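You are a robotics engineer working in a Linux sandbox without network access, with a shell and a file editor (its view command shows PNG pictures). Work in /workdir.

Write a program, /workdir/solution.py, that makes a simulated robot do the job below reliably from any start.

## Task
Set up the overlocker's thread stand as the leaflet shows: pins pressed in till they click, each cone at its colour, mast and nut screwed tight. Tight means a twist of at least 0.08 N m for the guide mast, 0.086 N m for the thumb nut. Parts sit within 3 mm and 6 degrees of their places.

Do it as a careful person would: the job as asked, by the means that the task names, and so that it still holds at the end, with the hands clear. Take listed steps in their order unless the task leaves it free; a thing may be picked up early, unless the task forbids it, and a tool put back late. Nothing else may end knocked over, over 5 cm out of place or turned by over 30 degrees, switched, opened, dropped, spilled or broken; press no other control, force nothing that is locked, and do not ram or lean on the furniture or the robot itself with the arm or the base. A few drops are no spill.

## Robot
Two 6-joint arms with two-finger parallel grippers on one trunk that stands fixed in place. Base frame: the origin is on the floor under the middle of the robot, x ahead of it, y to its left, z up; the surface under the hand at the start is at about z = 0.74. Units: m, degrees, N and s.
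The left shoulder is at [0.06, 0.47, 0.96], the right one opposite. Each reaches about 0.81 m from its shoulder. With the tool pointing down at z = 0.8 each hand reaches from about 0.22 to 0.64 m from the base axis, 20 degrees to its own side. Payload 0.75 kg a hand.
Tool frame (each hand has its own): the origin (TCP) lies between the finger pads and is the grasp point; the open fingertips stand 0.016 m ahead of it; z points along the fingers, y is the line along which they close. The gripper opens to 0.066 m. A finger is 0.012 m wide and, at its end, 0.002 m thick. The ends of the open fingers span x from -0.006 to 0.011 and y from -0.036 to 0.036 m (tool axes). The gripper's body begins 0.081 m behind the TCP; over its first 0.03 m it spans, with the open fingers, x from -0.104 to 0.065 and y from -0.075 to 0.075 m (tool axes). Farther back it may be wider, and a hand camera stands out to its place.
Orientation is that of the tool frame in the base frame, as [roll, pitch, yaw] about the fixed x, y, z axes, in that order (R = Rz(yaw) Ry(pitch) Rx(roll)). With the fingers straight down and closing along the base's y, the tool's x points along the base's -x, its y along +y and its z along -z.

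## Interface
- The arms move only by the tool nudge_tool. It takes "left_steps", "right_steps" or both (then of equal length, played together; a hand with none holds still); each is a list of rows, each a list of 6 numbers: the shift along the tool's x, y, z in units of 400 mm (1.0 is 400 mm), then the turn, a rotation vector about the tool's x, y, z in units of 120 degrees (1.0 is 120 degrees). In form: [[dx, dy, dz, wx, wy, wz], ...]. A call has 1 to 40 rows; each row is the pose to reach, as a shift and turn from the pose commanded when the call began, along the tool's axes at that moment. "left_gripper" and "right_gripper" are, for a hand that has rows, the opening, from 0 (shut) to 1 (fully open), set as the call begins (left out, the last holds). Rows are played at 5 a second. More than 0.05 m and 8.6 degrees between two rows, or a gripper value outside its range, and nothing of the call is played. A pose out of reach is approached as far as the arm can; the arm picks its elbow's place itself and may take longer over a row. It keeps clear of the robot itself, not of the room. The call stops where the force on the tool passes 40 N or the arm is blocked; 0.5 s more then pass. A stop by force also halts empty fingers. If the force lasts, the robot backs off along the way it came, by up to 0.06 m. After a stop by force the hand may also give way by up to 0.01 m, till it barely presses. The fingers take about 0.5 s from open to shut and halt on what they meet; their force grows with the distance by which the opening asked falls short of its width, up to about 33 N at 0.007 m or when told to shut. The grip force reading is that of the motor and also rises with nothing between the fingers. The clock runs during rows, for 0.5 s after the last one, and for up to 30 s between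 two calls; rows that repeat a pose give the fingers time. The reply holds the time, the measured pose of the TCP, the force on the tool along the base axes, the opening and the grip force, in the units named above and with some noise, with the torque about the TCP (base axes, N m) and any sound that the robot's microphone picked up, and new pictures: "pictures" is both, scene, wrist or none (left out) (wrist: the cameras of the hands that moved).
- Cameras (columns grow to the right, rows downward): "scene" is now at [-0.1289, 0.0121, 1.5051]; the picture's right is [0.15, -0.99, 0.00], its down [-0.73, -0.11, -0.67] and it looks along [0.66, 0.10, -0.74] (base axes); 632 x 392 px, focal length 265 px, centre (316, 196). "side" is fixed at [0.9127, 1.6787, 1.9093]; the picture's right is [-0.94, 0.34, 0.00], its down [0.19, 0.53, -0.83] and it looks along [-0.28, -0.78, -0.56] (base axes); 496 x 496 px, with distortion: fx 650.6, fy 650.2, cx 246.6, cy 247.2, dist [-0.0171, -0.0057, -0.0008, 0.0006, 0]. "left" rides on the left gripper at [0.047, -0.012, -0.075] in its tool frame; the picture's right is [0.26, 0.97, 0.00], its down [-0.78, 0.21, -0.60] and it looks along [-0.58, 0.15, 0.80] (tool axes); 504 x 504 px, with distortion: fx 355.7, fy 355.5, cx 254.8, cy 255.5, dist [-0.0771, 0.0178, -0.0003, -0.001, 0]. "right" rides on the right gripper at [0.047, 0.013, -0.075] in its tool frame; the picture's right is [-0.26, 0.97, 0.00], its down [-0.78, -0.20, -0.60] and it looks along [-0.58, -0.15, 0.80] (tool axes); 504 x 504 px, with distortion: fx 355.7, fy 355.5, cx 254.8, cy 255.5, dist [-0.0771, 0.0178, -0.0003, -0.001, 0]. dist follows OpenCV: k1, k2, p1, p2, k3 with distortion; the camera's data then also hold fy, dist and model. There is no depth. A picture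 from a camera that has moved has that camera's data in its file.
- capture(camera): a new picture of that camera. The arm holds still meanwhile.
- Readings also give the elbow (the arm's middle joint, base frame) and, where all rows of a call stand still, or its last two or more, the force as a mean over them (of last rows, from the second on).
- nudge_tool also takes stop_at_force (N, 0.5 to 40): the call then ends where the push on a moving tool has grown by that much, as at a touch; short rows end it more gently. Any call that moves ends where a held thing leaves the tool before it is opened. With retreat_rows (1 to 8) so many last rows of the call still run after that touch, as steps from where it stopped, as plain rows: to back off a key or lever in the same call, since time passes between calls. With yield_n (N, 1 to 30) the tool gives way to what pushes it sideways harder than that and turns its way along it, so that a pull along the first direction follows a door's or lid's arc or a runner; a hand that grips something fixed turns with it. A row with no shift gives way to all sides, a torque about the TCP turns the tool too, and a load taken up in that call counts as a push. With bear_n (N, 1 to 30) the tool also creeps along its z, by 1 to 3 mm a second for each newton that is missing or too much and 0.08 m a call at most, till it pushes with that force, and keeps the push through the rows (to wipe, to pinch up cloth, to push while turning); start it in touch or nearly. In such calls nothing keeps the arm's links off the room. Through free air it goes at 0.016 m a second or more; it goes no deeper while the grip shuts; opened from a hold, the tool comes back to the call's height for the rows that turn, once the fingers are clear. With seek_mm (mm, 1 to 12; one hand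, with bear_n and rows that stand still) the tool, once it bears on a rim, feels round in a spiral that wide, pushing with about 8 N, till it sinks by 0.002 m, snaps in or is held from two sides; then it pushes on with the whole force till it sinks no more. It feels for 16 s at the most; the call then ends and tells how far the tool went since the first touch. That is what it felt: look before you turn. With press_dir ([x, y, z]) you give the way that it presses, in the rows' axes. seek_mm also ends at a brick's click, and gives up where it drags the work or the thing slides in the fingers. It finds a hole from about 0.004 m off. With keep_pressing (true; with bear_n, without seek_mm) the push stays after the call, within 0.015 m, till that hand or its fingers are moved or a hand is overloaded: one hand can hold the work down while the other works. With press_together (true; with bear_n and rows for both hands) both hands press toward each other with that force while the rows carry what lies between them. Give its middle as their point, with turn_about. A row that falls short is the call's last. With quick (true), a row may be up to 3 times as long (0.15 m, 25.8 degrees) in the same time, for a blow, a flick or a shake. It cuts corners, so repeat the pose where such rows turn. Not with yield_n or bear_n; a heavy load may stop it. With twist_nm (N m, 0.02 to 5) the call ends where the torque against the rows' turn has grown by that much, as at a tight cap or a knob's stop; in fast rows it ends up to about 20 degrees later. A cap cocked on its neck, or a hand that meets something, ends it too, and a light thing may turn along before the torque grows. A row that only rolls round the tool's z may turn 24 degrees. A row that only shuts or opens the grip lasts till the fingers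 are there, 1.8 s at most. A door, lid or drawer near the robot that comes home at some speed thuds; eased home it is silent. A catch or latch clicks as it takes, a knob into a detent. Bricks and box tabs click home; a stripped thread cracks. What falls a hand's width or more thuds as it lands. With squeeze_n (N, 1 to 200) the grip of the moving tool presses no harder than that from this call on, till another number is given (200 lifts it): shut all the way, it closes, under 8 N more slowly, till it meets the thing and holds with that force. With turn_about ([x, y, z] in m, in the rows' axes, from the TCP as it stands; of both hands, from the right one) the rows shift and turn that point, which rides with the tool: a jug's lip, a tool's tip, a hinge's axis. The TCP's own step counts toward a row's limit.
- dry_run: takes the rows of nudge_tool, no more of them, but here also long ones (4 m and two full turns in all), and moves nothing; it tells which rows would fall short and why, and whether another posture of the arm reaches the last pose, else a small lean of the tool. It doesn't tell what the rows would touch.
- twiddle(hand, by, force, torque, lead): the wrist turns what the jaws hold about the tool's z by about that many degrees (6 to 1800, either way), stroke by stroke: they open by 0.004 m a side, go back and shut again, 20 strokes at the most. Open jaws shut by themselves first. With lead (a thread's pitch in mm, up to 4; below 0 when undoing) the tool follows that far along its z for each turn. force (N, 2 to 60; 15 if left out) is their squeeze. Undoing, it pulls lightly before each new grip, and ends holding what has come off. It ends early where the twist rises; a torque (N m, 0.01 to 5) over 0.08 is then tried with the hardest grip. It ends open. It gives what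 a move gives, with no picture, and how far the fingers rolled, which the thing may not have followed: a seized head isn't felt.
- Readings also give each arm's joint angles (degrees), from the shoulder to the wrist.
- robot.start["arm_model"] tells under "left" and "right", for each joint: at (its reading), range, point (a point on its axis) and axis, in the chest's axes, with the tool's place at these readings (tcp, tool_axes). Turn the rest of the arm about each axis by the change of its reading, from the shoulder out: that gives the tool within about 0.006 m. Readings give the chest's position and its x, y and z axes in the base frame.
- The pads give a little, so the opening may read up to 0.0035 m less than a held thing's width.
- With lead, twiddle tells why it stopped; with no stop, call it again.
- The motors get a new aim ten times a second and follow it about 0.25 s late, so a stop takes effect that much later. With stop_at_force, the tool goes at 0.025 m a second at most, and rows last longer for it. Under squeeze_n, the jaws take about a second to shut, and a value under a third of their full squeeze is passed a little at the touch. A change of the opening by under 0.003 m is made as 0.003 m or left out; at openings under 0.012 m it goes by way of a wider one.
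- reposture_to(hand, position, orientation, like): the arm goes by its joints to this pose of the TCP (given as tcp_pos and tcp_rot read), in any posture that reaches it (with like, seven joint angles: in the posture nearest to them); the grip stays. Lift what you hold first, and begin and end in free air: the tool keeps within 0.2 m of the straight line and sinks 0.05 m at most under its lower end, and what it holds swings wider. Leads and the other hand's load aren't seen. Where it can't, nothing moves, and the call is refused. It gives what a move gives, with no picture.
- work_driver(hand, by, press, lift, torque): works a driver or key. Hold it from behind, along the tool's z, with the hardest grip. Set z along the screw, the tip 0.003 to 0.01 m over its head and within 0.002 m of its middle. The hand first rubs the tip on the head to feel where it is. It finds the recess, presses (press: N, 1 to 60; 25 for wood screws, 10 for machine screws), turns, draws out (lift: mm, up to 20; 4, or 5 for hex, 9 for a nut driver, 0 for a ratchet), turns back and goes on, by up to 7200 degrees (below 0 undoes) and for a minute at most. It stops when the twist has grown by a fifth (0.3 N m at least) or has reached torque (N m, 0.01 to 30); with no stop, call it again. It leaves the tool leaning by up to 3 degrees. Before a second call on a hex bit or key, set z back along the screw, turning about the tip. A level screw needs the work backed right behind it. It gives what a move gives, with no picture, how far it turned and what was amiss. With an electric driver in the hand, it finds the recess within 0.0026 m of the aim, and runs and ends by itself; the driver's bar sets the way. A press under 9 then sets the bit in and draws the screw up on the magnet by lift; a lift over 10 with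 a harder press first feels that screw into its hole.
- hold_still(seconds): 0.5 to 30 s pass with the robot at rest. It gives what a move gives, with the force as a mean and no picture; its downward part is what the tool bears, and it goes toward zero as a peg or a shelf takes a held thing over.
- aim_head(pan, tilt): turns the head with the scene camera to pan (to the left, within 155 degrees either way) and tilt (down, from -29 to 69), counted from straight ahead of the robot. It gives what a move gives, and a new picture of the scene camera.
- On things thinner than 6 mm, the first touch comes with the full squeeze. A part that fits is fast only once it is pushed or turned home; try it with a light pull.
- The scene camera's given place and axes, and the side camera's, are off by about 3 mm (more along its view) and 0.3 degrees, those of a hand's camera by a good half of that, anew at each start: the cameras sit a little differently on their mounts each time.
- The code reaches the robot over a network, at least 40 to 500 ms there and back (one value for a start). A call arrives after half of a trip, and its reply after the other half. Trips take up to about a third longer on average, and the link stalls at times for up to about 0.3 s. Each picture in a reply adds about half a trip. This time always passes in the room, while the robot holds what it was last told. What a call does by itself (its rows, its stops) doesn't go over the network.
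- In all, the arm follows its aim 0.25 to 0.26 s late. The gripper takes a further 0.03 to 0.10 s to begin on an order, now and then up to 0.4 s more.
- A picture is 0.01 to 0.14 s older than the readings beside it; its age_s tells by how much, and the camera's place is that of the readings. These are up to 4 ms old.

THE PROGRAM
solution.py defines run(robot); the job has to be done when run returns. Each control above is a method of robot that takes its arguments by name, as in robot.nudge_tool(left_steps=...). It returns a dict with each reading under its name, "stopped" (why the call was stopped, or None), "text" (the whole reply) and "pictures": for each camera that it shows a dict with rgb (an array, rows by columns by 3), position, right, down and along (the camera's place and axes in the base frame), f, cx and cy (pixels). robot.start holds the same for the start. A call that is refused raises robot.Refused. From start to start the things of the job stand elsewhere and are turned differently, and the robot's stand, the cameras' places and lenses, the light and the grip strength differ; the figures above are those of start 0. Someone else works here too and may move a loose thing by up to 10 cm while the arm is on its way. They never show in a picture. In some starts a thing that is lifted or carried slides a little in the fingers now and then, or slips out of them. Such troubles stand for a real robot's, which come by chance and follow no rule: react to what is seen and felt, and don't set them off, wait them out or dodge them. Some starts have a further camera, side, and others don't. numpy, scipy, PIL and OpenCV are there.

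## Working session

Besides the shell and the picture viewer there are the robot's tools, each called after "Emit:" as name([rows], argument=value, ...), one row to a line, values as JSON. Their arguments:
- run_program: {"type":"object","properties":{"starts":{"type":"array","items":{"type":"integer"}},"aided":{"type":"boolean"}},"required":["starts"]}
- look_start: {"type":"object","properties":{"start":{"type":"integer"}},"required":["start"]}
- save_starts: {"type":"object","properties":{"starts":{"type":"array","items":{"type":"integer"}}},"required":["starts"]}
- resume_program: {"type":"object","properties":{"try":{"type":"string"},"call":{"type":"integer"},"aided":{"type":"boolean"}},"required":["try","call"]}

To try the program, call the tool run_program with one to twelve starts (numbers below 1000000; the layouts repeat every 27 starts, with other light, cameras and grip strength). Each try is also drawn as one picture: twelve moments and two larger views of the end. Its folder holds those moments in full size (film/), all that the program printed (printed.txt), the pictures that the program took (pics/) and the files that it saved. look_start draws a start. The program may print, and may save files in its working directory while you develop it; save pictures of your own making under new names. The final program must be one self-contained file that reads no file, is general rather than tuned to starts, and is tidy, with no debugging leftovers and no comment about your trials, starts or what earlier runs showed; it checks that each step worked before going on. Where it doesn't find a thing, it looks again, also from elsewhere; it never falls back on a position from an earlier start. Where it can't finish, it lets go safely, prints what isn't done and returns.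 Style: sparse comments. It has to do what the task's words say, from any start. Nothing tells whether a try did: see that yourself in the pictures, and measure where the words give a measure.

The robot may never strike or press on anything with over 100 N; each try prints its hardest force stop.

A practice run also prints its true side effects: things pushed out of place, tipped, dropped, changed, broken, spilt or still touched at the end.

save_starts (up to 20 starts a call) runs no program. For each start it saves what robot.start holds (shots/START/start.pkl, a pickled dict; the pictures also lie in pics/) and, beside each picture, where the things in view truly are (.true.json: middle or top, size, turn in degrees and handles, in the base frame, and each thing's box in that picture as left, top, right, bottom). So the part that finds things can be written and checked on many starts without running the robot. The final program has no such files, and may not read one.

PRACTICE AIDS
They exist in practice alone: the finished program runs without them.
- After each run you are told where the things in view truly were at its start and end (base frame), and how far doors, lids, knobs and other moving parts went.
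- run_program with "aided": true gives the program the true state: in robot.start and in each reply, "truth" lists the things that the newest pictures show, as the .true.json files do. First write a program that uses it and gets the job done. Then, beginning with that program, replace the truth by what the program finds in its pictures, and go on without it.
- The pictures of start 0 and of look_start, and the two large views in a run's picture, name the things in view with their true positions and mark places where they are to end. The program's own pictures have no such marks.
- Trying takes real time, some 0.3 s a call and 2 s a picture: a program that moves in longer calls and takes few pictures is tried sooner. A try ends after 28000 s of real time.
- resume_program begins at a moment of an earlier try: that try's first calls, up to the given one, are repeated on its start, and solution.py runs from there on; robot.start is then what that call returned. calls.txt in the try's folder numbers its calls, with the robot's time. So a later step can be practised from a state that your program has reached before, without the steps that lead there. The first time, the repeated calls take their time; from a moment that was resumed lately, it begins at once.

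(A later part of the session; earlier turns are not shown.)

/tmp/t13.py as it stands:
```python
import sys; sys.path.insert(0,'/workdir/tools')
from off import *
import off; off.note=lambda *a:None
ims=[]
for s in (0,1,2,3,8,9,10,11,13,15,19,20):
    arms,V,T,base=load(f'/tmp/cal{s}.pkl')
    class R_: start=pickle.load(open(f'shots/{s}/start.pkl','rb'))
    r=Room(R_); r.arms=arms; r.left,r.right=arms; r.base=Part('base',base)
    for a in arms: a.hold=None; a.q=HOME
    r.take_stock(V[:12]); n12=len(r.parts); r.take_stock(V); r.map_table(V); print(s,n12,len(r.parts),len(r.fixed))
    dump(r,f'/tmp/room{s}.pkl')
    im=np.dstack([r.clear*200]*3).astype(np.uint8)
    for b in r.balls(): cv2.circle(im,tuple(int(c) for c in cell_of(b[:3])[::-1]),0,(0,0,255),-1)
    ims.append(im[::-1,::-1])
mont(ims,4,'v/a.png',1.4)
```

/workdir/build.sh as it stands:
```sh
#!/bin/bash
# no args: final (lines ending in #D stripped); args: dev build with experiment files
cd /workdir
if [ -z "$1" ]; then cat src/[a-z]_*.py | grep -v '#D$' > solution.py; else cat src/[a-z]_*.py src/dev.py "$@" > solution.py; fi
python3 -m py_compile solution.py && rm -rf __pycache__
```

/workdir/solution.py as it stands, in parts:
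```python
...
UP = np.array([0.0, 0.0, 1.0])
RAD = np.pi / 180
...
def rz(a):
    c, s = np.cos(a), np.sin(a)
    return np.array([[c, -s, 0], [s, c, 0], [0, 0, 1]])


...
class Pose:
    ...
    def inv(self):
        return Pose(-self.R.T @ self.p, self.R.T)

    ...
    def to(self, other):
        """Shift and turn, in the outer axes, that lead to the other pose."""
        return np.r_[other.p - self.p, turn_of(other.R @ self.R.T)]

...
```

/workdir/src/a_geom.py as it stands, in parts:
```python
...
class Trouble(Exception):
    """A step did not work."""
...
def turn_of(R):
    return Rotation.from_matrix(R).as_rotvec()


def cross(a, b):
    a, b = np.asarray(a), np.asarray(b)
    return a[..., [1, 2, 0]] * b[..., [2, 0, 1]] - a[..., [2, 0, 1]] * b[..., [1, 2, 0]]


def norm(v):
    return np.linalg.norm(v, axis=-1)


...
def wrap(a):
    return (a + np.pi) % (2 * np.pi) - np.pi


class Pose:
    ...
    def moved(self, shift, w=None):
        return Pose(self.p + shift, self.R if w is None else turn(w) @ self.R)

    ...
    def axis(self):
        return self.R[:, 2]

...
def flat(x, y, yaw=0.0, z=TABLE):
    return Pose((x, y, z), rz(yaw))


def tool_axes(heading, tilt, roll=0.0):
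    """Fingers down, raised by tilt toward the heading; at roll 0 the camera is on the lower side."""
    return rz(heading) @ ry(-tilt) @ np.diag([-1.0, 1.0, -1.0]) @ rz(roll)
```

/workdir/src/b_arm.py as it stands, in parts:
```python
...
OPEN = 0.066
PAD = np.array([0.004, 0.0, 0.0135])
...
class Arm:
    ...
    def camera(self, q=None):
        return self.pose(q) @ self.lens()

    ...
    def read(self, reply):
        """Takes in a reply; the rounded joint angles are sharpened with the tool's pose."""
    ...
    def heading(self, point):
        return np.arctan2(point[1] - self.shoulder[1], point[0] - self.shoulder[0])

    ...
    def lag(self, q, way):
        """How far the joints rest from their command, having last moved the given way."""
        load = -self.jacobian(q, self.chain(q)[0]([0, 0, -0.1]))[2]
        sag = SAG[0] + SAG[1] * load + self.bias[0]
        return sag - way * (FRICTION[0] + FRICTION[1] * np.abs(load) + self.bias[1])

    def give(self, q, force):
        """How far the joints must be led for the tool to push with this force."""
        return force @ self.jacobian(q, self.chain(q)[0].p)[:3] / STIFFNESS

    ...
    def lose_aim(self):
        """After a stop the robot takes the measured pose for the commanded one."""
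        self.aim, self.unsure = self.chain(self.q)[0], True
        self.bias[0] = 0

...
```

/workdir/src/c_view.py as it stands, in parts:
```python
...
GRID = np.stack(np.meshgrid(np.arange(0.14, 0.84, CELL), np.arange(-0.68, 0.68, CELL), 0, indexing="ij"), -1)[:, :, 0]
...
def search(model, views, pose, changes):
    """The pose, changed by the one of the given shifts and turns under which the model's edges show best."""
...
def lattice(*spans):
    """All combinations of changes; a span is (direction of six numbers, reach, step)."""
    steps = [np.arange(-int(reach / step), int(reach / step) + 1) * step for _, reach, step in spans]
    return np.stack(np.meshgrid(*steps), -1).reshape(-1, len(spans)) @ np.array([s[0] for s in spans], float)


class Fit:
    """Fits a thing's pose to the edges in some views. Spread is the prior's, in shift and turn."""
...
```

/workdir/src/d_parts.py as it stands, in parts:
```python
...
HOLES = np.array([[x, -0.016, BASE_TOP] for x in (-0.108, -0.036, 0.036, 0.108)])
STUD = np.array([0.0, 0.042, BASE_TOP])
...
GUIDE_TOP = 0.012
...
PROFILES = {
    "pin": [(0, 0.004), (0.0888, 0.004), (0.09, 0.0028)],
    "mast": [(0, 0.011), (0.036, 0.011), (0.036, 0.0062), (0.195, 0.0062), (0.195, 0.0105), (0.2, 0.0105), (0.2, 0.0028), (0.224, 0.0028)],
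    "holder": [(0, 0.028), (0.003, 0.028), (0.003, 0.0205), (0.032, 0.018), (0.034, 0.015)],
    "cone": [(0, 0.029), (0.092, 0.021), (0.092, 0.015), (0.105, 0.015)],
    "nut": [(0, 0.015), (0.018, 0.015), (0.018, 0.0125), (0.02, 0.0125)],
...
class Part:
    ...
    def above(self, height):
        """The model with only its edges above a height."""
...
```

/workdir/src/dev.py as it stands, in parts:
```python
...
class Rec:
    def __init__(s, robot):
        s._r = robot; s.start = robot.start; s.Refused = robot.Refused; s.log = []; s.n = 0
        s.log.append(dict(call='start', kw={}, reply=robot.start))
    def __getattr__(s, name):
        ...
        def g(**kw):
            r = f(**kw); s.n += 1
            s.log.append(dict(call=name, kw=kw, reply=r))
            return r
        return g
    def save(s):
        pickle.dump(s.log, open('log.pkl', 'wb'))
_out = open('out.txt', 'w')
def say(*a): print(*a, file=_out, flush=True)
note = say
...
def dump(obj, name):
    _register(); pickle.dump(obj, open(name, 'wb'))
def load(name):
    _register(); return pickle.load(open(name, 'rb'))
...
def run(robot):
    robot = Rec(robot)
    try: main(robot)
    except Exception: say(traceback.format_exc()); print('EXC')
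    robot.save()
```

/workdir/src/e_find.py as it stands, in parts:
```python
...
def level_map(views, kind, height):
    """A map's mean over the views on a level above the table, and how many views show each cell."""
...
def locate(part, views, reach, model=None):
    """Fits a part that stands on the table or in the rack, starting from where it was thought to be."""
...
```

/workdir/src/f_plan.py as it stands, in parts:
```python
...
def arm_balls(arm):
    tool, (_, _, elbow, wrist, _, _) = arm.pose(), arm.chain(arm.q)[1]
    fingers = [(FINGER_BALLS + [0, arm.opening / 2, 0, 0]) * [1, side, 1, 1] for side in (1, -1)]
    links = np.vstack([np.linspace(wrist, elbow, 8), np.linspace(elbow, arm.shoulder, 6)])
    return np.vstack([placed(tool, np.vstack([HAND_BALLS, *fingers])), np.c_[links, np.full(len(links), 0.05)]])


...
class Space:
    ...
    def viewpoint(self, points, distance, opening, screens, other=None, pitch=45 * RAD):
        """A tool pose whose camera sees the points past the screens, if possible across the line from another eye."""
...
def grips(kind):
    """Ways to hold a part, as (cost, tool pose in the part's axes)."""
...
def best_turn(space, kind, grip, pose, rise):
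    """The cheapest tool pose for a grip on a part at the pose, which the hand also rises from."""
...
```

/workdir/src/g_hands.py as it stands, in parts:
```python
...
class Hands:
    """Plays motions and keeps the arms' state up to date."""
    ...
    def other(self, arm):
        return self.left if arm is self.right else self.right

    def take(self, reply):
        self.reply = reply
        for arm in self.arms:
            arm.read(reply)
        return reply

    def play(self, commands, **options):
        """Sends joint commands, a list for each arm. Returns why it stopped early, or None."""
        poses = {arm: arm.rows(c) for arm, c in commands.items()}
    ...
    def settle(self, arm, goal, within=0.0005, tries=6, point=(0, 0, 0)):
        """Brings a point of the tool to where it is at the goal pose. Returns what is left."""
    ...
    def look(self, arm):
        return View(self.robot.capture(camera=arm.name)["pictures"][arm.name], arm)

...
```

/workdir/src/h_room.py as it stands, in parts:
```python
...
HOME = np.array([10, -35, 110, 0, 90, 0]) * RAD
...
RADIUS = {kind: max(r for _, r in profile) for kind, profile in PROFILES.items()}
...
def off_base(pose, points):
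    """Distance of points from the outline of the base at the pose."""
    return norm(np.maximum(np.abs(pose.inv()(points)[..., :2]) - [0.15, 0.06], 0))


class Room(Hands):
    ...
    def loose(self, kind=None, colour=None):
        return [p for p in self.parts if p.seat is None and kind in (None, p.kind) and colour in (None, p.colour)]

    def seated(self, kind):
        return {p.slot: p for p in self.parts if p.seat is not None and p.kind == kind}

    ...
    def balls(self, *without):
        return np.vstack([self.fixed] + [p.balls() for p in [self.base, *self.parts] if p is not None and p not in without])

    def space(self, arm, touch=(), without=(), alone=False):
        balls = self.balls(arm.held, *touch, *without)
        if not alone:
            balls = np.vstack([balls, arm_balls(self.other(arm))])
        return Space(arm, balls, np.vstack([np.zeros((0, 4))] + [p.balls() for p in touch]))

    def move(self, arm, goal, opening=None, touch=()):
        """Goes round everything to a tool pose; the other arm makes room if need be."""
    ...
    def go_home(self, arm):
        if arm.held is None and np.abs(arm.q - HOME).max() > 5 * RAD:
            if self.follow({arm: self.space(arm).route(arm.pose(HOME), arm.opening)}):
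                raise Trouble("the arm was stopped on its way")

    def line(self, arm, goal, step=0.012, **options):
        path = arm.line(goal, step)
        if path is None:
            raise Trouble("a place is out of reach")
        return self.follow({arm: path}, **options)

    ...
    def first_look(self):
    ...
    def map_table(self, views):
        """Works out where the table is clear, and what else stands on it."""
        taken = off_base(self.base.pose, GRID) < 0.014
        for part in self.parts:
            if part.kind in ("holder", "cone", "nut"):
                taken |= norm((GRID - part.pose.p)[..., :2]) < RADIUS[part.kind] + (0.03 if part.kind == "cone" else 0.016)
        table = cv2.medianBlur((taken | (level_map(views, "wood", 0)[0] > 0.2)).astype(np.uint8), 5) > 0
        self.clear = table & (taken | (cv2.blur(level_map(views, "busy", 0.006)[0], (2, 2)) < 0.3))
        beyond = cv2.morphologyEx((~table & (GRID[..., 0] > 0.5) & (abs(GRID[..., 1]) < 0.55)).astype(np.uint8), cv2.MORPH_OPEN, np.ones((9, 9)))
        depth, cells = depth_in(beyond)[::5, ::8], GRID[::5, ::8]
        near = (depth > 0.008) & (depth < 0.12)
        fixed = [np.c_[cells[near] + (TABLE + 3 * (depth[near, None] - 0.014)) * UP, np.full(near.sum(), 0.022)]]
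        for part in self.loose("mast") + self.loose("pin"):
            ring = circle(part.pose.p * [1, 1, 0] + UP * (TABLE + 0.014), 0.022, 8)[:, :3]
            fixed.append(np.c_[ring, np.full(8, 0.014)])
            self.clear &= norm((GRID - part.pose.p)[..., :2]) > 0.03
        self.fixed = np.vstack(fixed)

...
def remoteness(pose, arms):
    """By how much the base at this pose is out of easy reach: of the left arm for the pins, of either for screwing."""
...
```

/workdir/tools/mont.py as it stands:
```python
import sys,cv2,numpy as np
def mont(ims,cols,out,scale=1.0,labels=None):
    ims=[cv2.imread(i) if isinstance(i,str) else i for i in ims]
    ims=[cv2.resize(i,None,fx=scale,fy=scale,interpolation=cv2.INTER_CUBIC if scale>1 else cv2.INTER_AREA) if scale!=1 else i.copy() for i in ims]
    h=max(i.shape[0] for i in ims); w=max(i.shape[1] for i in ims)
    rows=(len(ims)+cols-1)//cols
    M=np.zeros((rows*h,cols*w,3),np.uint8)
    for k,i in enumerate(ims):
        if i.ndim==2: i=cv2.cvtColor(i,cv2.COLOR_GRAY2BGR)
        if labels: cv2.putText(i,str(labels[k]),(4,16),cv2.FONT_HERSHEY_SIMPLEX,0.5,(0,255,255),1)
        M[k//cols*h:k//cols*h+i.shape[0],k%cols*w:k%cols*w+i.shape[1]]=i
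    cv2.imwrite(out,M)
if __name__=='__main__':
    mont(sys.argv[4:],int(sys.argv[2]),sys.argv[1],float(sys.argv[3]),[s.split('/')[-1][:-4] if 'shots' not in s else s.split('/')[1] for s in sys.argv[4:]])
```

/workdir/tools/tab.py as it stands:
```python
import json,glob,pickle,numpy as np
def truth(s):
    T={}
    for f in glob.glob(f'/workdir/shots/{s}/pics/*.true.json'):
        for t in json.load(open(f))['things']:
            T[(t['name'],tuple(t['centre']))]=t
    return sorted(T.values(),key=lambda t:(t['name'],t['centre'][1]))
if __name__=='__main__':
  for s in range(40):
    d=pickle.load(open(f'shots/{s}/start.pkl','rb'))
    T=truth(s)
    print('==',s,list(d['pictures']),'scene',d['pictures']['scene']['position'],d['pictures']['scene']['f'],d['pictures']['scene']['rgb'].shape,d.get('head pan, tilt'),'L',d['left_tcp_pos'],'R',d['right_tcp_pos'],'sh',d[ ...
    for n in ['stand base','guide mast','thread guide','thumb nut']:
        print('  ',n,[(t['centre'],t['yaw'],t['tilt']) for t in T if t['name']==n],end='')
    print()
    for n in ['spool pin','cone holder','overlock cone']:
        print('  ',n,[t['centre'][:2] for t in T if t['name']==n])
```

View /workdir/start0/pics/000_scene.png

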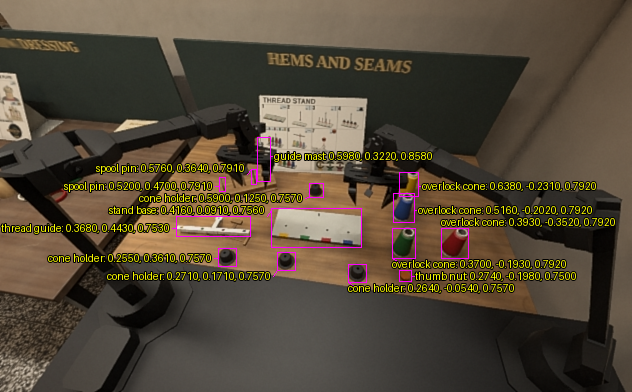

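View /workdir/v/lay.png

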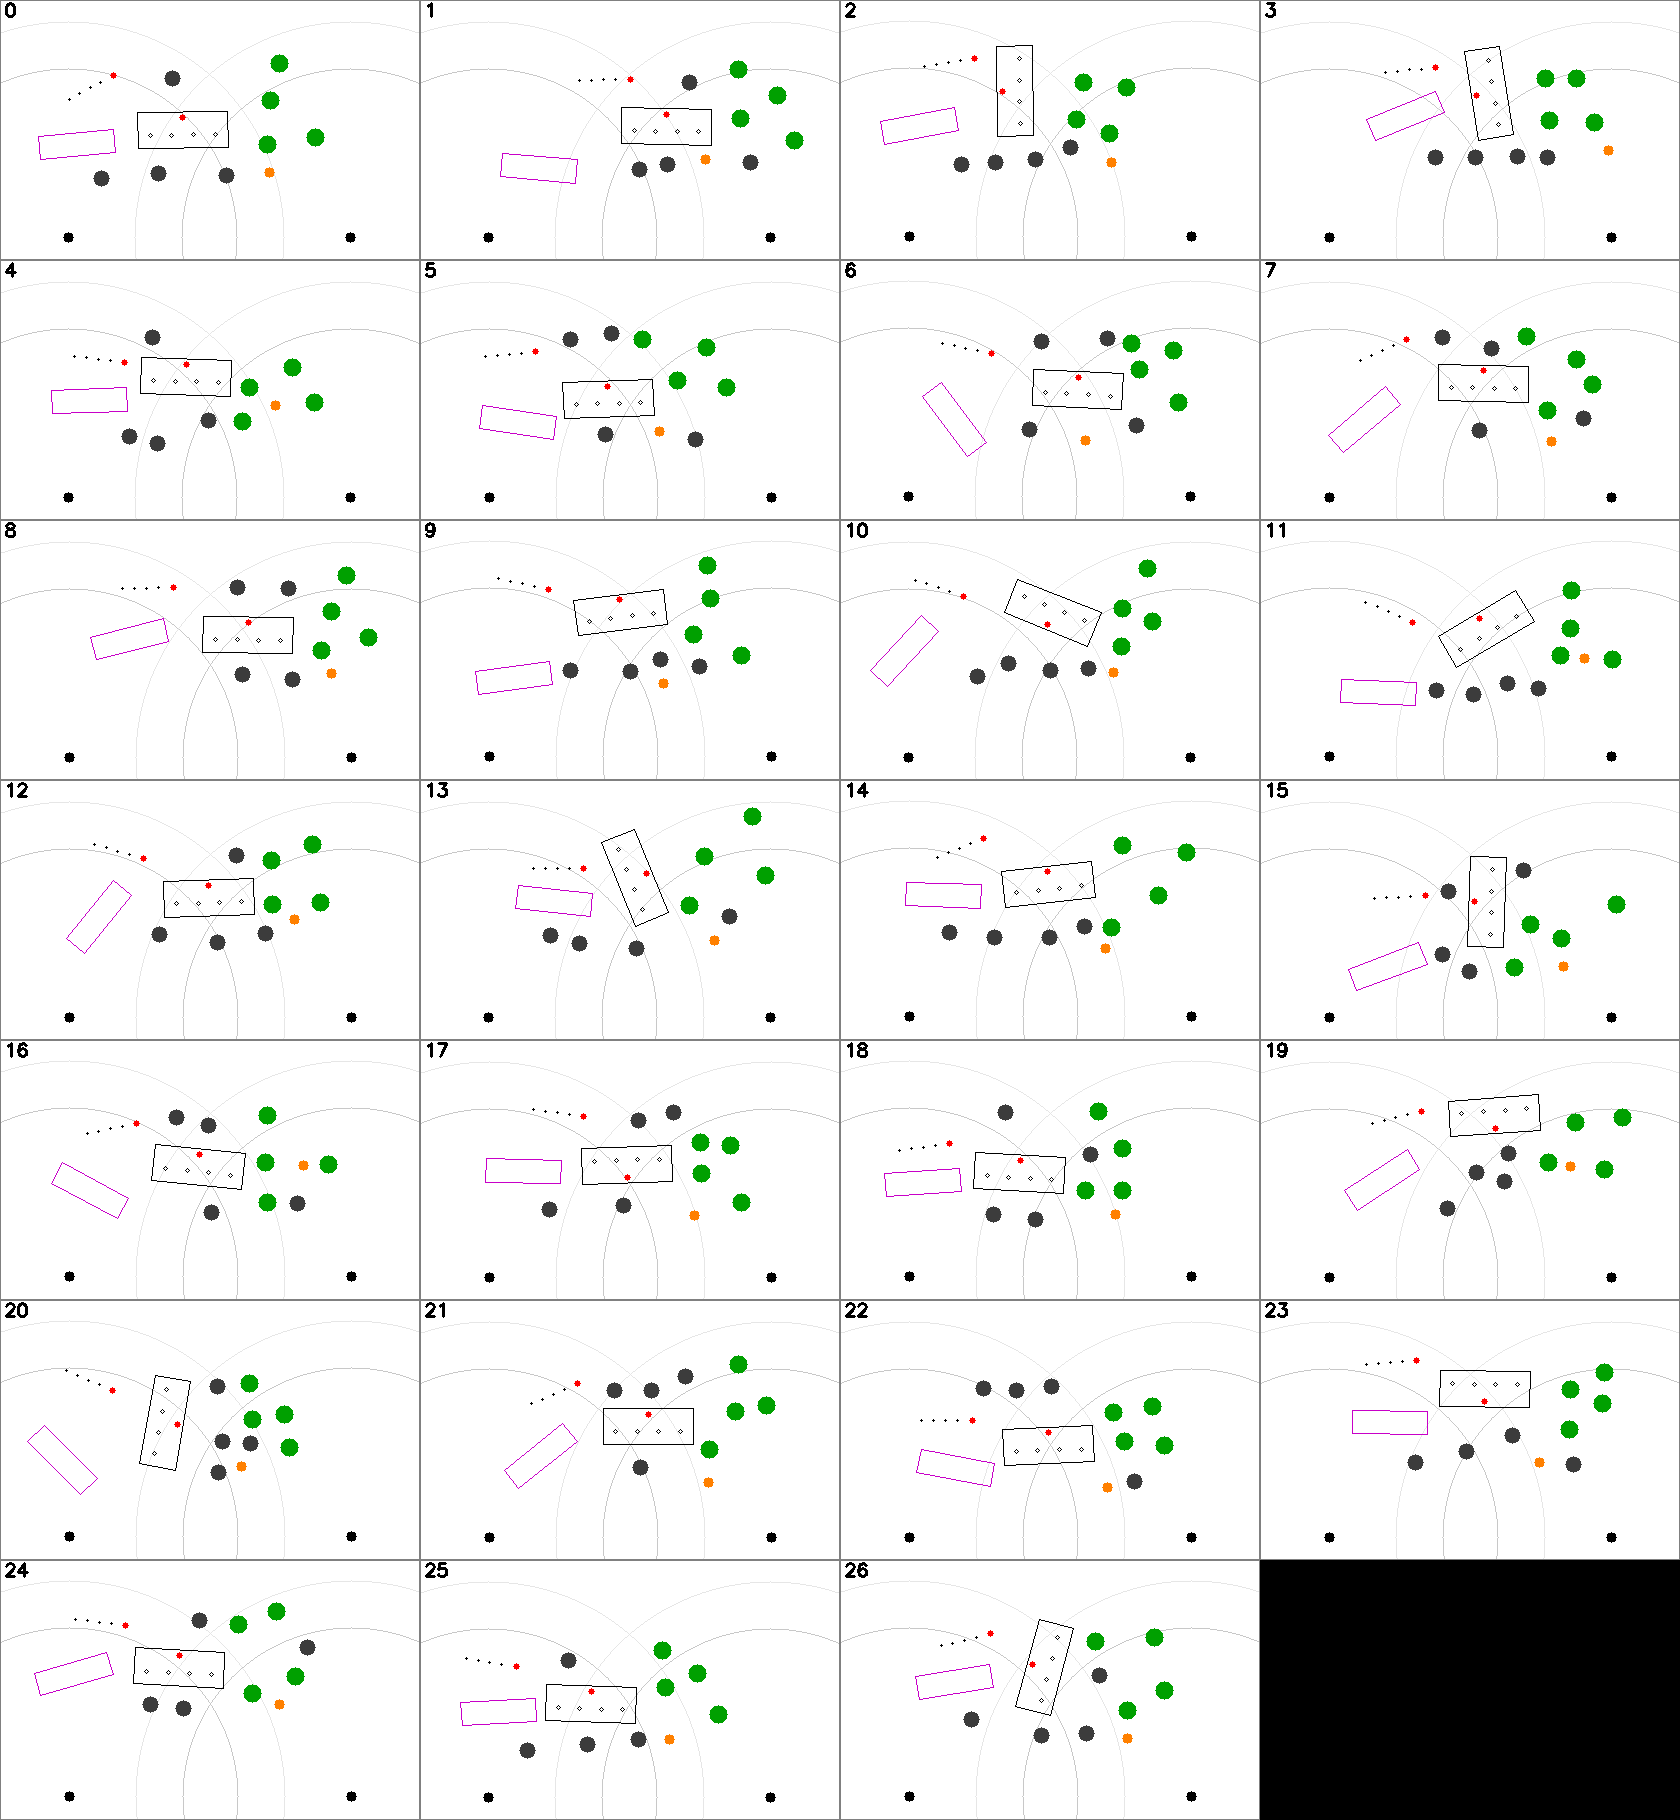

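```bash
cd /workdir && python3 - <<'E'
import pickle,json
L=pickle.load(open('runs/020_start0/log.pkl','rb'))
for l in L[-8:]:
    print(l['call'],[k for k in l['reply'].keys()])
r=[l for l in L if l['call']=='nudge_tool'][-1]['reply']; print(r['text'])
S=set()
import glob
for f in glob.glob('runs/0*/log.pkl'):
    try: LL=pickle.load(open(f,'rb'))
    except Exception as e: continue
    for l in LL:
        for k in l['reply']:
            if k not in r and k not in S: S.add(k); print(f,k,str(l['reply'][k])[:200])
        if l['reply'].get('stopped') and l['reply']['stopped'][:30] not in S: S.add(l['reply']['stopped'][:30]); print('STOP',l['reply']['stopped'])
print(json.dumps(L[-1]['reply']['truth'][:3]))
E
cat tools/e14.py tools/e15.py | cut -c1-220
```

```text
nudge_tool ['stopped', 'text', 'clock', 'left_tcp_pos', 'left_tcp_rot', 'left_contact_force', 'left_mean force', 'left_moment', 'left_opening', 'left_grasp_force', 'left_joint angles', 'left_elbow', 'right_tcp_pos', 'right_tcp_rot', 'right_contact_force', 'right_mean force', 'right_moment', 'right_opening', 'right_grasp_force', 'right_joint angles', 'right_elbow', "left joints allow a turn about the tool's z of", 'chest position', 'chest axes', 'head pan, tilt', 'truth', 'pictures']
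capture ['stopped', 'text', 'taken', 'truth', 'pictures']
nudge_tool ['stopped', 'text', 'clock', 'left_tcp_pos', 'left_tcp_rot', 'left_contact_force', 'left_moment', 'left_opening', 'left_grasp_force', 'left_joint angles', 'left_elbow', 'right_tcp_pos', 'right_tcp_rot', 'right_contact_force', 'right_moment', 'right_opening', 'right_grasp_force', 'right_joint angles', 'right_elbow', "left joints allow a turn about the tool's z of", 'chest position', 'chest axes', 'head pan, tilt', 'truth', 'pictures']
nudge_tool ['stopped', 'text', 'clock', 'left_tcp_pos', 'left_tcp_rot', 'left_contact_force', 'left_mean force', 'left_moment', 'left_opening', 'left_grasp_force', 'left_joint angles', 'left_elbow', 'right_tcp_pos', 'right_tcp_rot', 'right_contact_force', 'right_mean force', 'right_moment', 'right_opening', 'right_grasp_force', 'right_joint angles', 'right_elbow', "left joints allow a turn about the tool's z of", 'chest position', 'chest axes', 'head pan, tilt', 'truth', 'pictures']
nudge_tool ['stopped', 'text', 'clock', 'left_tcp_pos', 'left_tcp_rot', 'left_contact_force', 'left_mean force', 'left_moment', 'left_opening', 'left_grasp_force', 'left_joint angles', 'left_elbow', 'right_tcp_pos', 'right_tcp_rot', 'right_contact_force', 'right_mean force', 'right_moment', 'right_opening', 'right_grasp_force', 'right_joint angles', 'right_elbow', "left joints allow a turn about the tool's z of", 'chest position', 'chest axes', 'head pan, tilt', 'truth', 'pictures']
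capture ['stopped', 'text', 'taken', 'truth', 'pictures']
capture ['stopped', 'text', 'taken', 'truth', 'pictures']
nudge_tool ['stopped', 'text', 'clock', 'left_tcp_pos', 'left_tcp_rot', 'left_contact_force', 'left_mean force', 'left_moment', 'left_opening', 'left_grasp_force', 'left_joint angles', 'left_elbow', 'right_tcp_pos', 'right_tcp_rot', 'right_contact_force', 'right_mean force', 'right_moment', 'right_opening', 'right_grasp_force', 'right_joint angles', 'right_elbow', "left joints allow a turn about the tool's z of", 'chest position', 'chest axes', 'head pan, tilt', 'truth', 'pictures']
clock: 324.8
left_tcp_pos: [0.3372, 0.028, 0.9021]
left_tcp_rot: [178.2, 28.8, 144.3]
left_contact_force: [5.8, -12.0, -2.1]
left_mean force: [6.77, -11.93, -3.03]
left_moment: [-0.25, 0.01, -0.13]
left_opening: 0.03
left_grasp_force: 0.1
left_joint angles: [63.5, 22.6, 0.0, 94.5, -23.1, 40.1, 43.0]
left_elbow: [0.136, 0.318, 1.2139]
right_tcp_pos: [0.3529, -0.0879, 0.8857]
right_tcp_rot: [-179.4, 39.3, -123.8]
right_contact_force: [0.3, 0.4, -0.4]
right_mean force: [0.05, 0.05, 0.35]
right_moment: [-0.04, 0.05, -0.02]
right_opening: 0.066
right_grasp_force: 0.0
right_joint angles: [51.6, 13.7, 0.0, 117.3, 12.9, 10.1, -16.3]
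right_elbow: [0.14, -0.369, 1.2371]
left joints allow a turn about the tool's z of: [210.0, -130.0]
chest position: [0.0, 0.0001, 0.96]
chest axes: [[1.0, 0.0, 0.0], [0.0, 1.0, 0.0], [0.0, 0.0, 1.0]]
head pan, tilt: [8.8, 47.8]
runs/015_start0/log.pkl taken 
runs/015_start0/log.pkl arm_model {'left': {'at': [34.01, 3.48, 0.0, 98.65, 0.01, 78.52, 33.86], 'range': [[-175.0, 175.0], [-104.0, 70.0], [0.0, 0.0], [2.0, 178.0], [-175.0, 175.0], [-105.0, 126.0], [-175.0, 175.0]], 'point': [[0.06,
runs/015_start0/log.pkl fingers rolled 55.0
runs/015_start0/log.pkl strokes 4
STOP the arm has no room for the strokes
runs/018_start7/log.pkl right joints allow a turn about the tool's z of [170.0, -170.0]
def main(robot):
    H = Hands(robot); L, R = H.arms
    base, S = devcal(H, robot)
    x = X.__new__(X); x.H, x.robot = H, robot
    x.go(R, Pose([0.25, -0.3, 1.0], tool_axes(1, 0)))
    x.go(L, Pose([0.3, 0.25, 1.0], tool_axes(-.7, 0)))
    dump((H, base), 'ck.pkl'); say('checkpoint', robot.n)
    data = []
    H.grip(L, 0)
    for bx, tilt, dh in ((-0.08, 0, 0), (0.07, 35, 0.4)):
        p = base([bx, 0, BASE_TOP]); Rr = tool_axes(L.heading(p) + dh, tilt * RAD)
        G = Pose(p - Rr @ [0.011 * (tilt > 0), 0, 0.016], Rr)
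        x.go(L, G.moved(UP * .06)); es = []
        for dz in (.04, .02, .01):
            x.line(L, G.moved(UP * dz)); es.append((L.pose().p - G.p - UP * dz) * 1e3)
        for k in range(5):
            H.follow({L: [L.solve(G.moved(UP * .01), L.q)]}); es.append((L.pose().p - G.p - UP * .01) * 1e3)
        say(*es)
        x.line(L, G); q = L.q.copy(); p0 = L.pose().p
        for F in ([0, 0, -5], [0, 0, -10], [0, 0, -20], [0, 0, -28], [6, 0, -28], [0, 6, -28], [-6, 0, -28], [0, -6, -28], [0, 0, -20], [0, 0, -10], [0,0,0]):
            cmd = q - L.lag(q, L.way) + L.give(q, np.array(F))
            stop = H.play({L: [cmd] * 6}); r = H.reply
            say(F, (L.pose().p - p0) * 1e3, (L.q - q) / RAD, r['left_mean force'] if 'left_mean force' in r else '', r['left_contact_force'], r['left_moment'], stop)
            data.append((q, L.q, cmd, L.lag(q, 0), r['left_contact_force'], r['left_moment'], r.get('left_mean force')))
            if stop: break
        x.line(L, G.moved(UP * .06))
    pickle.dump(data, open('data.pkl', 'wb'))
def main(robot):
    x = X(robot, '019_start0/ck.pkl'); H, base = x.H, x.base; L, R = H.arms
    s = base(STUD)
    G = side(L, [0.598, 0.322, 0.83], 40); xpick(x, L, G, 0.035)
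    x.line(L, G.moved(UP * 0.05)); x.line(L, G.moved([-.05, 0, 0.06]))
    G = side(L, [s[0], s[1], 0.83 + 0.016], 40)
    x.go(R, R.aimed(s + UP * 0.03, 50 * RAD, 40 * RAD, 0.23))
    x.go(L, G.moved(UP * 0.04))
    xinsert(x, L, G, 0.010, 'guide mast', 'right')
    H.grip(L, 0.04); x.snap('open', L, R); say(tt(robot, 'right', 'guide mast'))
    x.line(L, G.moved(-G.axis * 0.05)); x.snap('back', L, R); say(tt(robot, 'right', 'guide mast'))
    ckpt(x, 'mast', 20)
    for k, p in enumerate(([0.576, 0.364], [0.557, 0.399])):
        h = base(HOLES[k * 3]); x.go(L, side(L, [0.42, 0.3, 0.9], 30))
        G = side(L, [*p, 0.80], 30); xpick(x, L, G, 0.022)
        x.line(L, G.moved(UP * 0.04)); x.line(L, G.moved([-.05, 0, 0.11]), 0.02)
        G = side(L, [h[0], h[1], 0.80 + 0.012 - 0.008], 30, 20 * k)
        x.go(R, R.aimed(h + UP * 0.02, 55 * RAD, 40 * RAD, 0.22)); x.go(L, G.moved([-.03, 0, 0.11])); x.line(L, G.moved(UP * .03), .02)
        xinsert(x, L, G, 0.008, 'spool pin', 'right')
        q = L.q.copy(); ckpt(x, f'pin{k}', 20)
        for F in (2, 5, 8, 11, 14, 17):
            stop = H.play({L: [q - L.lag(q, L.way) + L.give(q, -UP * F)] * 3}); x.st(f'press {F}', L); say('    ', [t for t in tt(x.robot, 'right', 'spool pin') if norm(np.array(t[0][:2]) - h[:2]) < .03])
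            if stop: break
        H.play({L: [L.q - L.lag(L.q, 0)] * 2}); H.grip(L, 0.03); x.line(L, L.pose().moved(-G.axis * 0.05 + UP * .03)); x.snap('done', L, R)
        x.line(L, L.pose().moved([-.04, 0.03, 0.05]), .02)
    ckpt(x, 'pins', 20)Traceback (most recent call last):
  File "<stdin>", line 12, in <module>
KeyError: 'reply'
```

```bash
cd /workdir
mkdir -p bak
python3 - <<'E'
import re
p='src/g_hands.py'; s=open(p).read()
s=s.replace('''            arm.read(reply)
        return reply
''','''            arm.read(reply)
            if arm.held:
                arm.held.pose = arm.pose() @ arm.hold
        return reply
''')
open(p,'w').write(s)
p='src/h_room.py'; s=open(p).read()
s=s.replace('''        taken = off_base(self.base.pose, GRID) < 0.014
        for part in self.parts:
            if part.kind in ("holder", "cone", "nut"):
                taken |= norm((GRID - part.pose.p)[..., :2]) < RADIUS[part.kind] + (0.03 if part.kind == "cone" else 0.016)
        table = cv2.medianBlur((taken | (level_map(views, "wood", 0)[0] > 0.2)).astype(np.uint8), 5) > 0
        self.clear = table & (taken | (cv2.blur(level_map(views, "busy", 0.006)[0], (2, 2)) < 0.3))
''','''        taken, wooden = off_base(self.base.pose, GRID) < 0.028, np.zeros(GRID.shape[:2], bool)
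        for part in self.loose():
            away = norm((GRID - part.pose.p)[..., :2])
            if part.kind in ("holder", "cone", "nut"):
                taken |= away < RADIUS[part.kind] + (0.03 if part.kind == "cone" else 0.02)
            else:
                wooden |= away < (0.22 if part.kind == "guide" else 0.06)
        table = cv2.medianBlur((taken | (level_map(views, "wood", 0)[0] > 0.2)).astype(np.uint8), 5) > 0
        self.clear = table & (taken | ~wooden | (cv2.blur(level_map(views, "busy", 0.006)[0], (2, 2)) < 0.3))
''')
open(p,'w').write(s)
E
cat > src/i_handle.py <<'E'
# ---------------------------------------------------------------- picking and placing

def first(option):
    return option[0]


class Handler(Room):
    """Picks parts up and sets them down."""

    def choose(self, part, target, arms=None):
        """The cheapest way to take a part to a target pose: cost, arm and grip."""
        how, best = HANDLING[part.kind], (np.inf, None, None)
        for arm in arms or self.arms:
            here, there = self.space(arm, touch=[part], alone=True), self.space(arm, without=[part], alone=True)
            for cost, grip in sorted(grips(part.kind), key=first):
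                if cost < best[0]:
                    extra, tool = best_turn(here, part.kind, grip, part.pose, how.lift)
                    if target and cost + extra < best[0]:
                        extra += best_turn(there, part.kind, grip, target, how.drop + 0.02)[0]
                    if cost + extra < best[0]:
                        best = cost + extra, arm, part.pose.inv() @ tool
        return best

    def post(self, arm, points, other=None, opening=OPEN, without=(), pitch=45 * RAD):
        """Takes a hand to where its camera sees the points well. Returns whether there is such a place."""
        screens = np.vstack([self.balls(*without), arm_balls(self.other(arm))])
        pose = self.space(arm).viewpoint(points, 0.19, opening, screens, other, pitch)
        if pose:
            self.move(arm, pose, opening)
        return bool(pose)

    def pick(self, arm, part, grip):
        how, views = HANDLING[part.kind], []
        ready = grip.moved(-grip.axis * APPROACH)
        if part.kind in ("mast", "pin", "guide"):
            points = part.pose(np.linspace(grip(PAD), grip(PAD) - UP * min(0.04, how.height), 3))
            if self.post(arm, points, (part.pose @ ready)(arm.mount.p), OPEN, [part], 35 * RAD):
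                views.append(self.look(arm))
        self.move(arm, part.pose @ ready, how.opening)
        views.append(self.look(arm))
        fit = locate(part, views, 0.01)
        note("pick", part, arm.name, "tilt", round(np.arccos(-grip.axis[2]) / RAD), fit and (fit.count, round(fit.share, 2), part.pose.to(fit.pose)[:3] * 1e3, against(self, part, fit.pose)))  #D
        keep(self, "pick", part, views, fit)  #D
        if not fit or fit.share < 0.45:
            raise Trouble(f"the {part} is not where it was")
        part.pose = fit.pose
        tool = part.pose @ grip
        self.line(arm, tool.moved(-tool.axis * 0.025))
        self.line(arm, tool, 0.008)
        self.settle(arm, tool, 0.0008, 3, PAD)
        self.grip(arm, 0, 7, squeeze_n=how.squeeze)
        note("  gripped", arm.opening, self.reply[arm.name + "_grasp_force"], (arm.pose()(PAD) - tool(PAD)) * 1e3)  #D
        if abs(arm.opening + 0.001 - how.width) > 0.004:
            self.release(arm, how.opening)
            raise Trouble(f"the {part} is not in the fingers")
        arm.held, arm.hold = part, arm.pose().inv() @ part.pose
        arm.hold.p[1] -= arm.hold(grip(PAD))[1]
        part.seat = None
        self.line(arm, arm.pose().moved(part.pose.axis * how.lift), 0.008)
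        self.check_hold(arm)

    def check_hold(self, arm):
        if abs(arm.opening + 0.001 - HANDLING[arm.held.kind].width) > 0.004:
            part, arm.held = arm.held, None
            raise Trouble(f"the {part} has slipped out of the fingers")

    def release(self, arm, opening):
        self.grip(arm, opening, 3)
        arm.held = None
        tool = arm.pose()
        self.line(arm, tool.moved(-tool.axis * APPROACH))

    def anchor_view(self, view, anchor):
        """Shifts a view's camera so that it sees the anchor where that is taken to be."""
        model = anchor.above(0.12) if anchor.kind == "mast" else anchor.model
        fit = Fit(model, [view], anchor.pose, np.r_[[0.0015] * 3, [0.001] * 3], (6, 3, 2.5))
        note("    anchor", view.arm.name, fit.count, round(fit.share, 2), (fit.pose.p - anchor.pose.p) * 1e3)  #D
        if fit.count > 15:
            view.pose = anchor.pose @ fit.pose.inv() @ view.pose

    def measure_hold(self, arm, watcher, anchor):
        """Finds the held part against the anchor, with the hand's own camera and the other one."""
        part = arm.held
        views = [self.look(a) for a in (arm, watcher) if a]
        for view in views:
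            self.anchor_view(view, anchor)
        tool, pose = arm.pose(), part.pose
        pivot = tool.R[:, 1]
        swing = np.r_[cross(pivot, pose.p - tool(PAD)), pivot]
        along = np.r_[tool.R[:, 0] * [1, 1, 0] + tool.axis * [1, 1, 0], 0, 0, 0]
        along /= norm(along)
        step = 0.001 / max(HANDLING[part.kind].height, 0.04)
        pose = search(part.model, views, pose, lattice((swing, 8 * step, step), (along, 0.003, 0.001), (Z, 0.008, 0.002), (np.r_[pivot, 0, 0, 0], 0.002, 0.001)))[0]
        fit = Fit(part.model, views, pose, np.r_[[0.003] * 3, [0.05] * 3], (4, 3, 2.5))
        note("  held", fit.count, round(fit.share, 2), part.pose.to(fit.pose)[:3] * 1e3, part.pose.to(fit.pose)[3:] / RAD, against(self, part, fit.pose))  #D
        keep(self, "held", part, views, fit)  #D
        if fit.share > 0.35:
            part.pose, arm.hold = fit.pose, tool.inv() @ fit.pose
        return fit

    def bring(self, arm, target, height):
        """Carries the held part to a height over the target, and returns the target turned to suit the hand."""
        kind = arm.held.kind
        cost, tool = best_turn(self.space(arm, alone=True), kind, arm.hold.inv(), target, height)
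        if cost == np.inf:
            raise Trouble(f"the {arm.held} can't be brought to its place")
        self.move(arm, tool.moved(UP * height))
        self.check_hold(arm)
        return tool @ arm.hold

    def thread(self, arm, seat, anchor):
        """Lowers the held part into or over its place, far enough to be guided by it. Returns the seat's pose."""
        part, how = arm.held, HANDLING[arm.held.kind]
        target = self.bring(arm, self.base.pose @ seat, how.drop + 0.02)
        entry = target.moved(UP * how.drop)

        def at(height, offset=(0, 0, 0)):
            return entry.moved(UP * height + offset) @ arm.hold.inv()

        self.line(arm, at(0.01), 0.008)
        points = entry.p + np.outer([-0.005, 0.005, 0.015], UP)
        watcher = self.other(arm)
        watcher = watcher if self.post(watcher, points, arm.camera().p, OPEN, [part, anchor, *self.seated("pin").values()], 30 * RAD) else None
        self.measure_hold(arm, watcher, anchor)
        for attempt in range(8):
            self.line(arm, at(0.008), 0.008)
            self.line(arm, at(0.003), 0.008)
            if attempt % 2 == 0:
                self.measure_hold(arm, watcher, anchor)
            offset = np.r_[self.rng.normal(0, 0.0003 * (attempt // 2), 2), 0]
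            left = self.settle(arm, at(0.003, offset), 0.0005, 4, arm.hold.p)
            self.line(arm, at(-0.006, offset), 0.003, learn=False)
            self.check_hold(arm)
            note("  try", attempt, round(left * 1e3, 1), (part.pose.p - entry.p) * 1e3, arm.force)  #D
            if part.pose.p[2] < entry.p[2] - 0.0035:
                return target
        raise Trouble(f"the {part} won't go into its place")

    def push(self, arm, force, rows=3):
        """Leans on the fingers from where the arm is."""
        return self.play({arm: [arm.q - arm.lag(arm.q, arm.way) + arm.give(arm.q, force)] * rows})

    def relax(self, arm):
        self.play({arm: [arm.q - arm.lag(arm.q, 0)] * 2})


E
cat > src/j_job.py <<'E'
# ---------------------------------------------------------------- the job

MAST_SEAT = Pose(STUD)
GUIDE_SEAT = Pose(STUD + UP * 0.2)
NUT_SEAT = GUIDE_SEAT.moved(UP * GUIDE_TOP)
PIN_SEATS = [Pose(hole - UP * 0.012) for hole in HOLES]
HOLDER_SEATS = [Pose(hole) for hole in HOLES]
CONE_SEATS = [Pose(hole + UP * 0.003) for hole in HOLES]


class Job(Handler):
    def fetch(self, kind, colour, seat):
        """Picks up the handiest part of a kind for a seat, and returns the arm that holds it."""
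        target = self.base.pose @ seat
        options = [(*self.choose(part, target), part) for part in self.loose(kind, colour)]
        cost, arm, grip, part = min(options, key=first, default=(np.inf, None, None, None))
        note("fetch", kind, colour, [round(o[0], 1) for o in options], self.reply["clock"])  #D
        if cost == np.inf:
            raise Trouble(f"no {kind} can be taken to its place")
        self.pick(arm, part, grip)
        return arm

    def leave(self, arm, seat, slot=0):
        part = arm.held
        self.release(arm, HANDLING[part.kind].opening)
        part.seat, part.slot, part.pose = seat, slot, self.base.pose @ seat
        self.look(arm)  #D
        note("  left", part, against(self, part, part.pose))  #D

    def stand_mast(self):
        arm = self.fetch("mast", None, MAST_SEAT)
        target = self.thread(arm, MAST_SEAT, self.base)
        self.line(arm, target.moved(UP * 0.004) @ arm.hold.inv(), 0.003, learn=False)
        self.leave(arm, MAST_SEAT)

    def screw(self, part, height, opening, squeeze):
        """Turns a part home in strokes of the upright hand, until the pads slip on it."""
        point = part.pose.p + UP * height
        arm = min(self.arms, key=lambda a: norm((point - a.shoulder)[:2]))
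        tool = Pose(point, tool_axes(arm.heading(point), 0)) @ Pose(-PAD * [0, 1, 1])
        swing = 150 * RAD
        start = tool @ Pose(R=rz(-swing))
        self.go_home(self.other(arm))
        self.move(arm, tool.moved(UP * 0.05), opening)
        self.line(arm, tool.moved(UP * 0.01), 0.008)
        self.line(arm, tool, 0.008)
        for stroke in range(8):
            self.roll(arm, -swing, opening)
            miss = self.settle(arm, start, 0.0006, 3, PAD * [0, 1, 1])
            self.grip(arm, 0, 6, squeeze_n=squeeze)
            width = arm.opening
            twists = []
            for end in (-0.5 * swing, 0, 0.5 * swing, swing):
                self.roll(arm, end)
                twists.append(self.reply[arm.name + "_moment"][2])
            self.grip(arm, opening, 2)
            self.look(arm)  #D
            note("  stroke", stroke, round(miss * 1e3, 1), width, twists, heard(self.reply), against(self, part, part.pose))  #D
            if max(twists) < -0.16:
                break
        self.roll(arm, 0)
        self.line(arm, tool.moved(UP * 0.05))

    def roll(self, arm, angle, opening=None):
        """Rolls the hand about its own axis until the last joint is at the angle."""
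        by = angle + arm.side * arm.q[5] * -1 * ROLL_SIGN(arm)
        n = int(abs(by) / (20 * RAD)) + 1
        poses = [arm.aim @ Pose(R=rz(by * min(k / n, 1))) for k in range(1, n + 3)]
        rows = [[0, 0, 0, 0, 0, by * min(k / n, 1) / (120 * RAD)] for k in range(1, n + 3)]
        options = {} if opening is None else {arm.name + "_gripper": opening / OPEN}
        self.take(self.robot.nudge_tool(**{arm.name + "_steps": rows}, **options))
        arm.aim = poses[-1]
        if self.reply["stopped"]:
            arm.lose_aim()
            raise Trouble("the hand was stopped in a turn")

    def press_pin(self, slot):
        seat = PIN_SEATS[slot]
        arm = self.fetch("pin", None, seat)
        target = self.thread(arm, seat, self.base)
        q = arm.q.copy()
        for force in (3, 6, 9, 12, 15, 18, 21):
            self.play({arm: [q - arm.lag(q, arm.way) + arm.give(q, -UP * force)] * 3})
            self.look(self.other(arm))  #D
            note("  press", force, (arm.held.pose.p - target.p) * 1e3, arm.force, heard(self.reply), against(self, arm.held, target))  #D
            if "click" in self.reply["text"] or self.reply["stopped"]:
                break
        self.relax(arm)
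        self.leave(arm, seat, slot)

    def slide_on(self, kind, colour, seat, anchor, slot=0):
        arm = self.fetch(kind, colour, seat)
        target = self.thread(arm, seat, anchor)
        self.line(arm, target.moved(UP * 0.001) @ arm.hold.inv(), 0.006, learn=False)
        note("  down", (arm.held.pose.p - target.p) * 1e3, arm.force, heard(self.reply))  #D
        self.leave(arm, seat, slot)


E
python3 - <<'E'
import sys; sys.path.insert(0,'/workdir/tools')
from off import *
r=load('/tmp/room0.pkl')
for a in r.arms:
    q=HOME.copy(); p=a.pose(q); q[5]+=.3; print(a.name,a.side,turn_of((p.inv()@a.pose(q)).R))
import pickle,json
L=pickle.load(open('/workdir/runs/020_start0/log.pkl','rb'))
print(json.dumps(L[-3]['reply']['truth'][:8]))
E
```

```text
left 1 [-0.   0.  -0.3]
right -1 [0.  0.  0.3]
[{"name": "stand base", "centre": [0.416, 0.091, 0.756], "size": [0.3, 0.12, 0.032], "yaw": -89.0, "tilt": 0, "foot_top_z": [0.74, 0.772]}, {"name": "cone holder", "centre": [0.255, 0.361, 0.757], "size": [0.056, 0.056, 0.034], "yaw": 75.0, "tilt": 0, "foot_top_z": [0.74, 0.774]}, {"name": "overlock cone", "centre": [0.638, -0.231, 0.792], "size": [0.058, 0.058, 0.105], "yaw": 67.0, "tilt": 0, "foot_top_z": [0.74, 0.845]}, {"name": "cone holder", "centre": [0.59, 0.125, 0.757], "size": [0.056, 0.056, 0.034], "yaw": -62.0, "tilt": 0, "foot_top_z": [0.74, 0.774]}, {"name": "overlock cone", "centre": [0.37, -0.193, 0.792], "size": [0.058, 0.058, 0.105], "yaw": -140.0, "tilt": 0, "foot_top_z": [0.74, 0.845]}, {"name": "cone holder", "centre": [0.271, 0.171, 0.757], "size": [0.056, 0.056, 0.034], "yaw": -123.0, "tilt": 0, "foot_top_z": [0.74, 0.774]}, {"name": "overlock cone", "centre": [0.393, -0.352, 0.792], "size": [0.058, 0.058, 0.105], "yaw": 162.0, "tilt": 0, "foot_top_z":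 [0.74, 0.845]}, {"name": "cone holder", "centre": [0.262, -0.056, 0.757], "size": [0.056, 0.056, 0.034], "yaw": 75.0, "tilt": 0, "foot_top_z": [0.74, 0.774]}]
```

```bash
cd /workdir && python3 - <<'E'
p='src/j_job.py'; s=open(p).read()
s=s.replace('''        by = angle + arm.side * arm.q[5] * -1 * ROLL_SIGN(arm)
''','''        by = angle + arm.side * arm.q[5]
''')
open(p,'w').write(s)
p='src/dev.py'; s=open(p).read()
s=s.replace('''            r = f(**kw); s.n += 1
            s.log.append(dict(call=name, kw=kw, reply=r))
''','''            r = f(**kw); s.n += 1
            if r.get('truth') and r.get('pictures'):
                s.truth = r['truth']
                for t in r['truth']:
                    if t['name'] == 'stand base': s.tbase = t
            if heard(r): say('    HEARD', s.n, heard(r))
            return r
''').replace('''            return r
            return r
''','''            return r
''').replace('''s.log = []; s.n = 0
        s.log.append(dict(call='start', kw={}, reply=robot.start))''','''s.n = 0; s.truth = []; s.tbase = None''').replace('''    def save(s):
        pickle.dump(s.log, open('log.pkl', 'wb'))
''','').replace('''    robot.save()
''','')
s+='''NAME = {'pin': 'spool pin', 'mast': 'guide mast', 'holder': 'cone holder', 'cone': 'overlock cone', 'nut': 'thumb nut', 'guide': 'thread guide', 'base': 'stand base'}
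def heard(r):
    return ' | '.join(l for l in r['text'].split('\\n') if l and not l.startswith(('left', 'right', 'clock', 'chest', 'head', 'taken', 'pictures')))
def against(job, part, pose):
    """truth minus mine: centre xy, foot z, true tilt"""
    rb = job.robot
    if not rb.tbase: return ''
    G = job.base.pose @ flat(*rb.tbase['centre'][:2], rb.tbase['yaw'] * RAD).inv()
    c = pose([0, -0.027, 0.006]) if part.kind == 'guide' else pose(UP * PROFILES[part.kind][-1][0] / 2)
    T = [t for t in rb.truth if t['name'] == NAME[part.kind]]
    if not T: return 'T:none'
    t = min(T, key=lambda t: norm(G(t['centre']) - c))
    d = (G(t['centre']) - c) * 1e3
    return 'T:%.1f,%.1f,z%.1f,tilt%s/%.1f' % (d[0], d[1], d[2], t['tilt'], pose.lean / RAD) + (' yaw%.0f' % (wrap((t['yaw'] - rb.tbase['yaw']) * RAD) / RAD) if part.kind == 'guide' else '')
_kept = [0]
def keep(job, tag, part, views, fit):
    _kept[0] += 1
    import copy
    dump((tag, copy.copy(part), views, fit), 'k%03d.pkl' % _kept[0]); say('    kept', _kept[0])
def checkpoint(job, name):
    job.calls = job.robot.n
    dump(job, 'ck_%s.pkl' % name); say('CHECKPOINT', name, job.robot.n, job.reply['clock'])
def restore(robot, path):
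    job = load('/workdir/runs/' + path); job.robot = robot; robot.n = job.calls
    return job
Hands.__getstate__ = lambda s: dict(s.__dict__, robot=None, reply={k: v for k, v in s.reply.items() if k != 'pictures'})
'''
open(p,'w').write(s)
E
sed -n 1,22p src/dev.py
cat > tools/j1.py <<'E'
def main(robot):
    J = Job(robot); J.first_look(); checkpoint(J, 'look')
    say(remoteness(J.base.pose, J.arms))
    J.stand_mast(); checkpoint(J, 'stood')
    J.screw(J.seated('mast')[0], 0.1975, 0.036, 200); checkpoint(J, 'mast')
    for k in range(4):
        J.press_pin(k); checkpoint(J, f'pin{k}')
E
./build.sh tools/j1.py; python3 /tmp/t13.py
```

```text
import pickle, os, time, traceback
np.set_printoptions(suppress=True, linewidth=200, precision=2)
class Rec:
    def __init__(s, robot):
        s._r = robot; s.start = robot.start; s.Refused = robot.Refused; s.n = 0; s.truth = []; s.tbase = None
    def __getattr__(s, name):
        f = getattr(s._r, name)
        def g(**kw):
            r = f(**kw); s.n += 1
            if r.get('truth') and r.get('pictures'):
                s.truth = r['truth']
                for t in r['truth']:
                    if t['name'] == 'stand base': s.tbase = t
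            if heard(r): say('    HEARD', s.n, heard(r))
            return r
        return g
_out = open('out.txt', 'w')
def say(*a): print(*a, file=_out, flush=True)
note = say
def truth_of(reply, name): return [t for t in reply['truth'] if t['name'] == name]
import sys, types
def _register():
0 15 15 119
1 15 15 123
2 14 15 88
3 15 15 84
8 15 15 104
9 15 15 99
10 15 15 112
11 15 15 136
13 15 15 83
15 15 15 149
19 15 15 96
20 15 15 127
```

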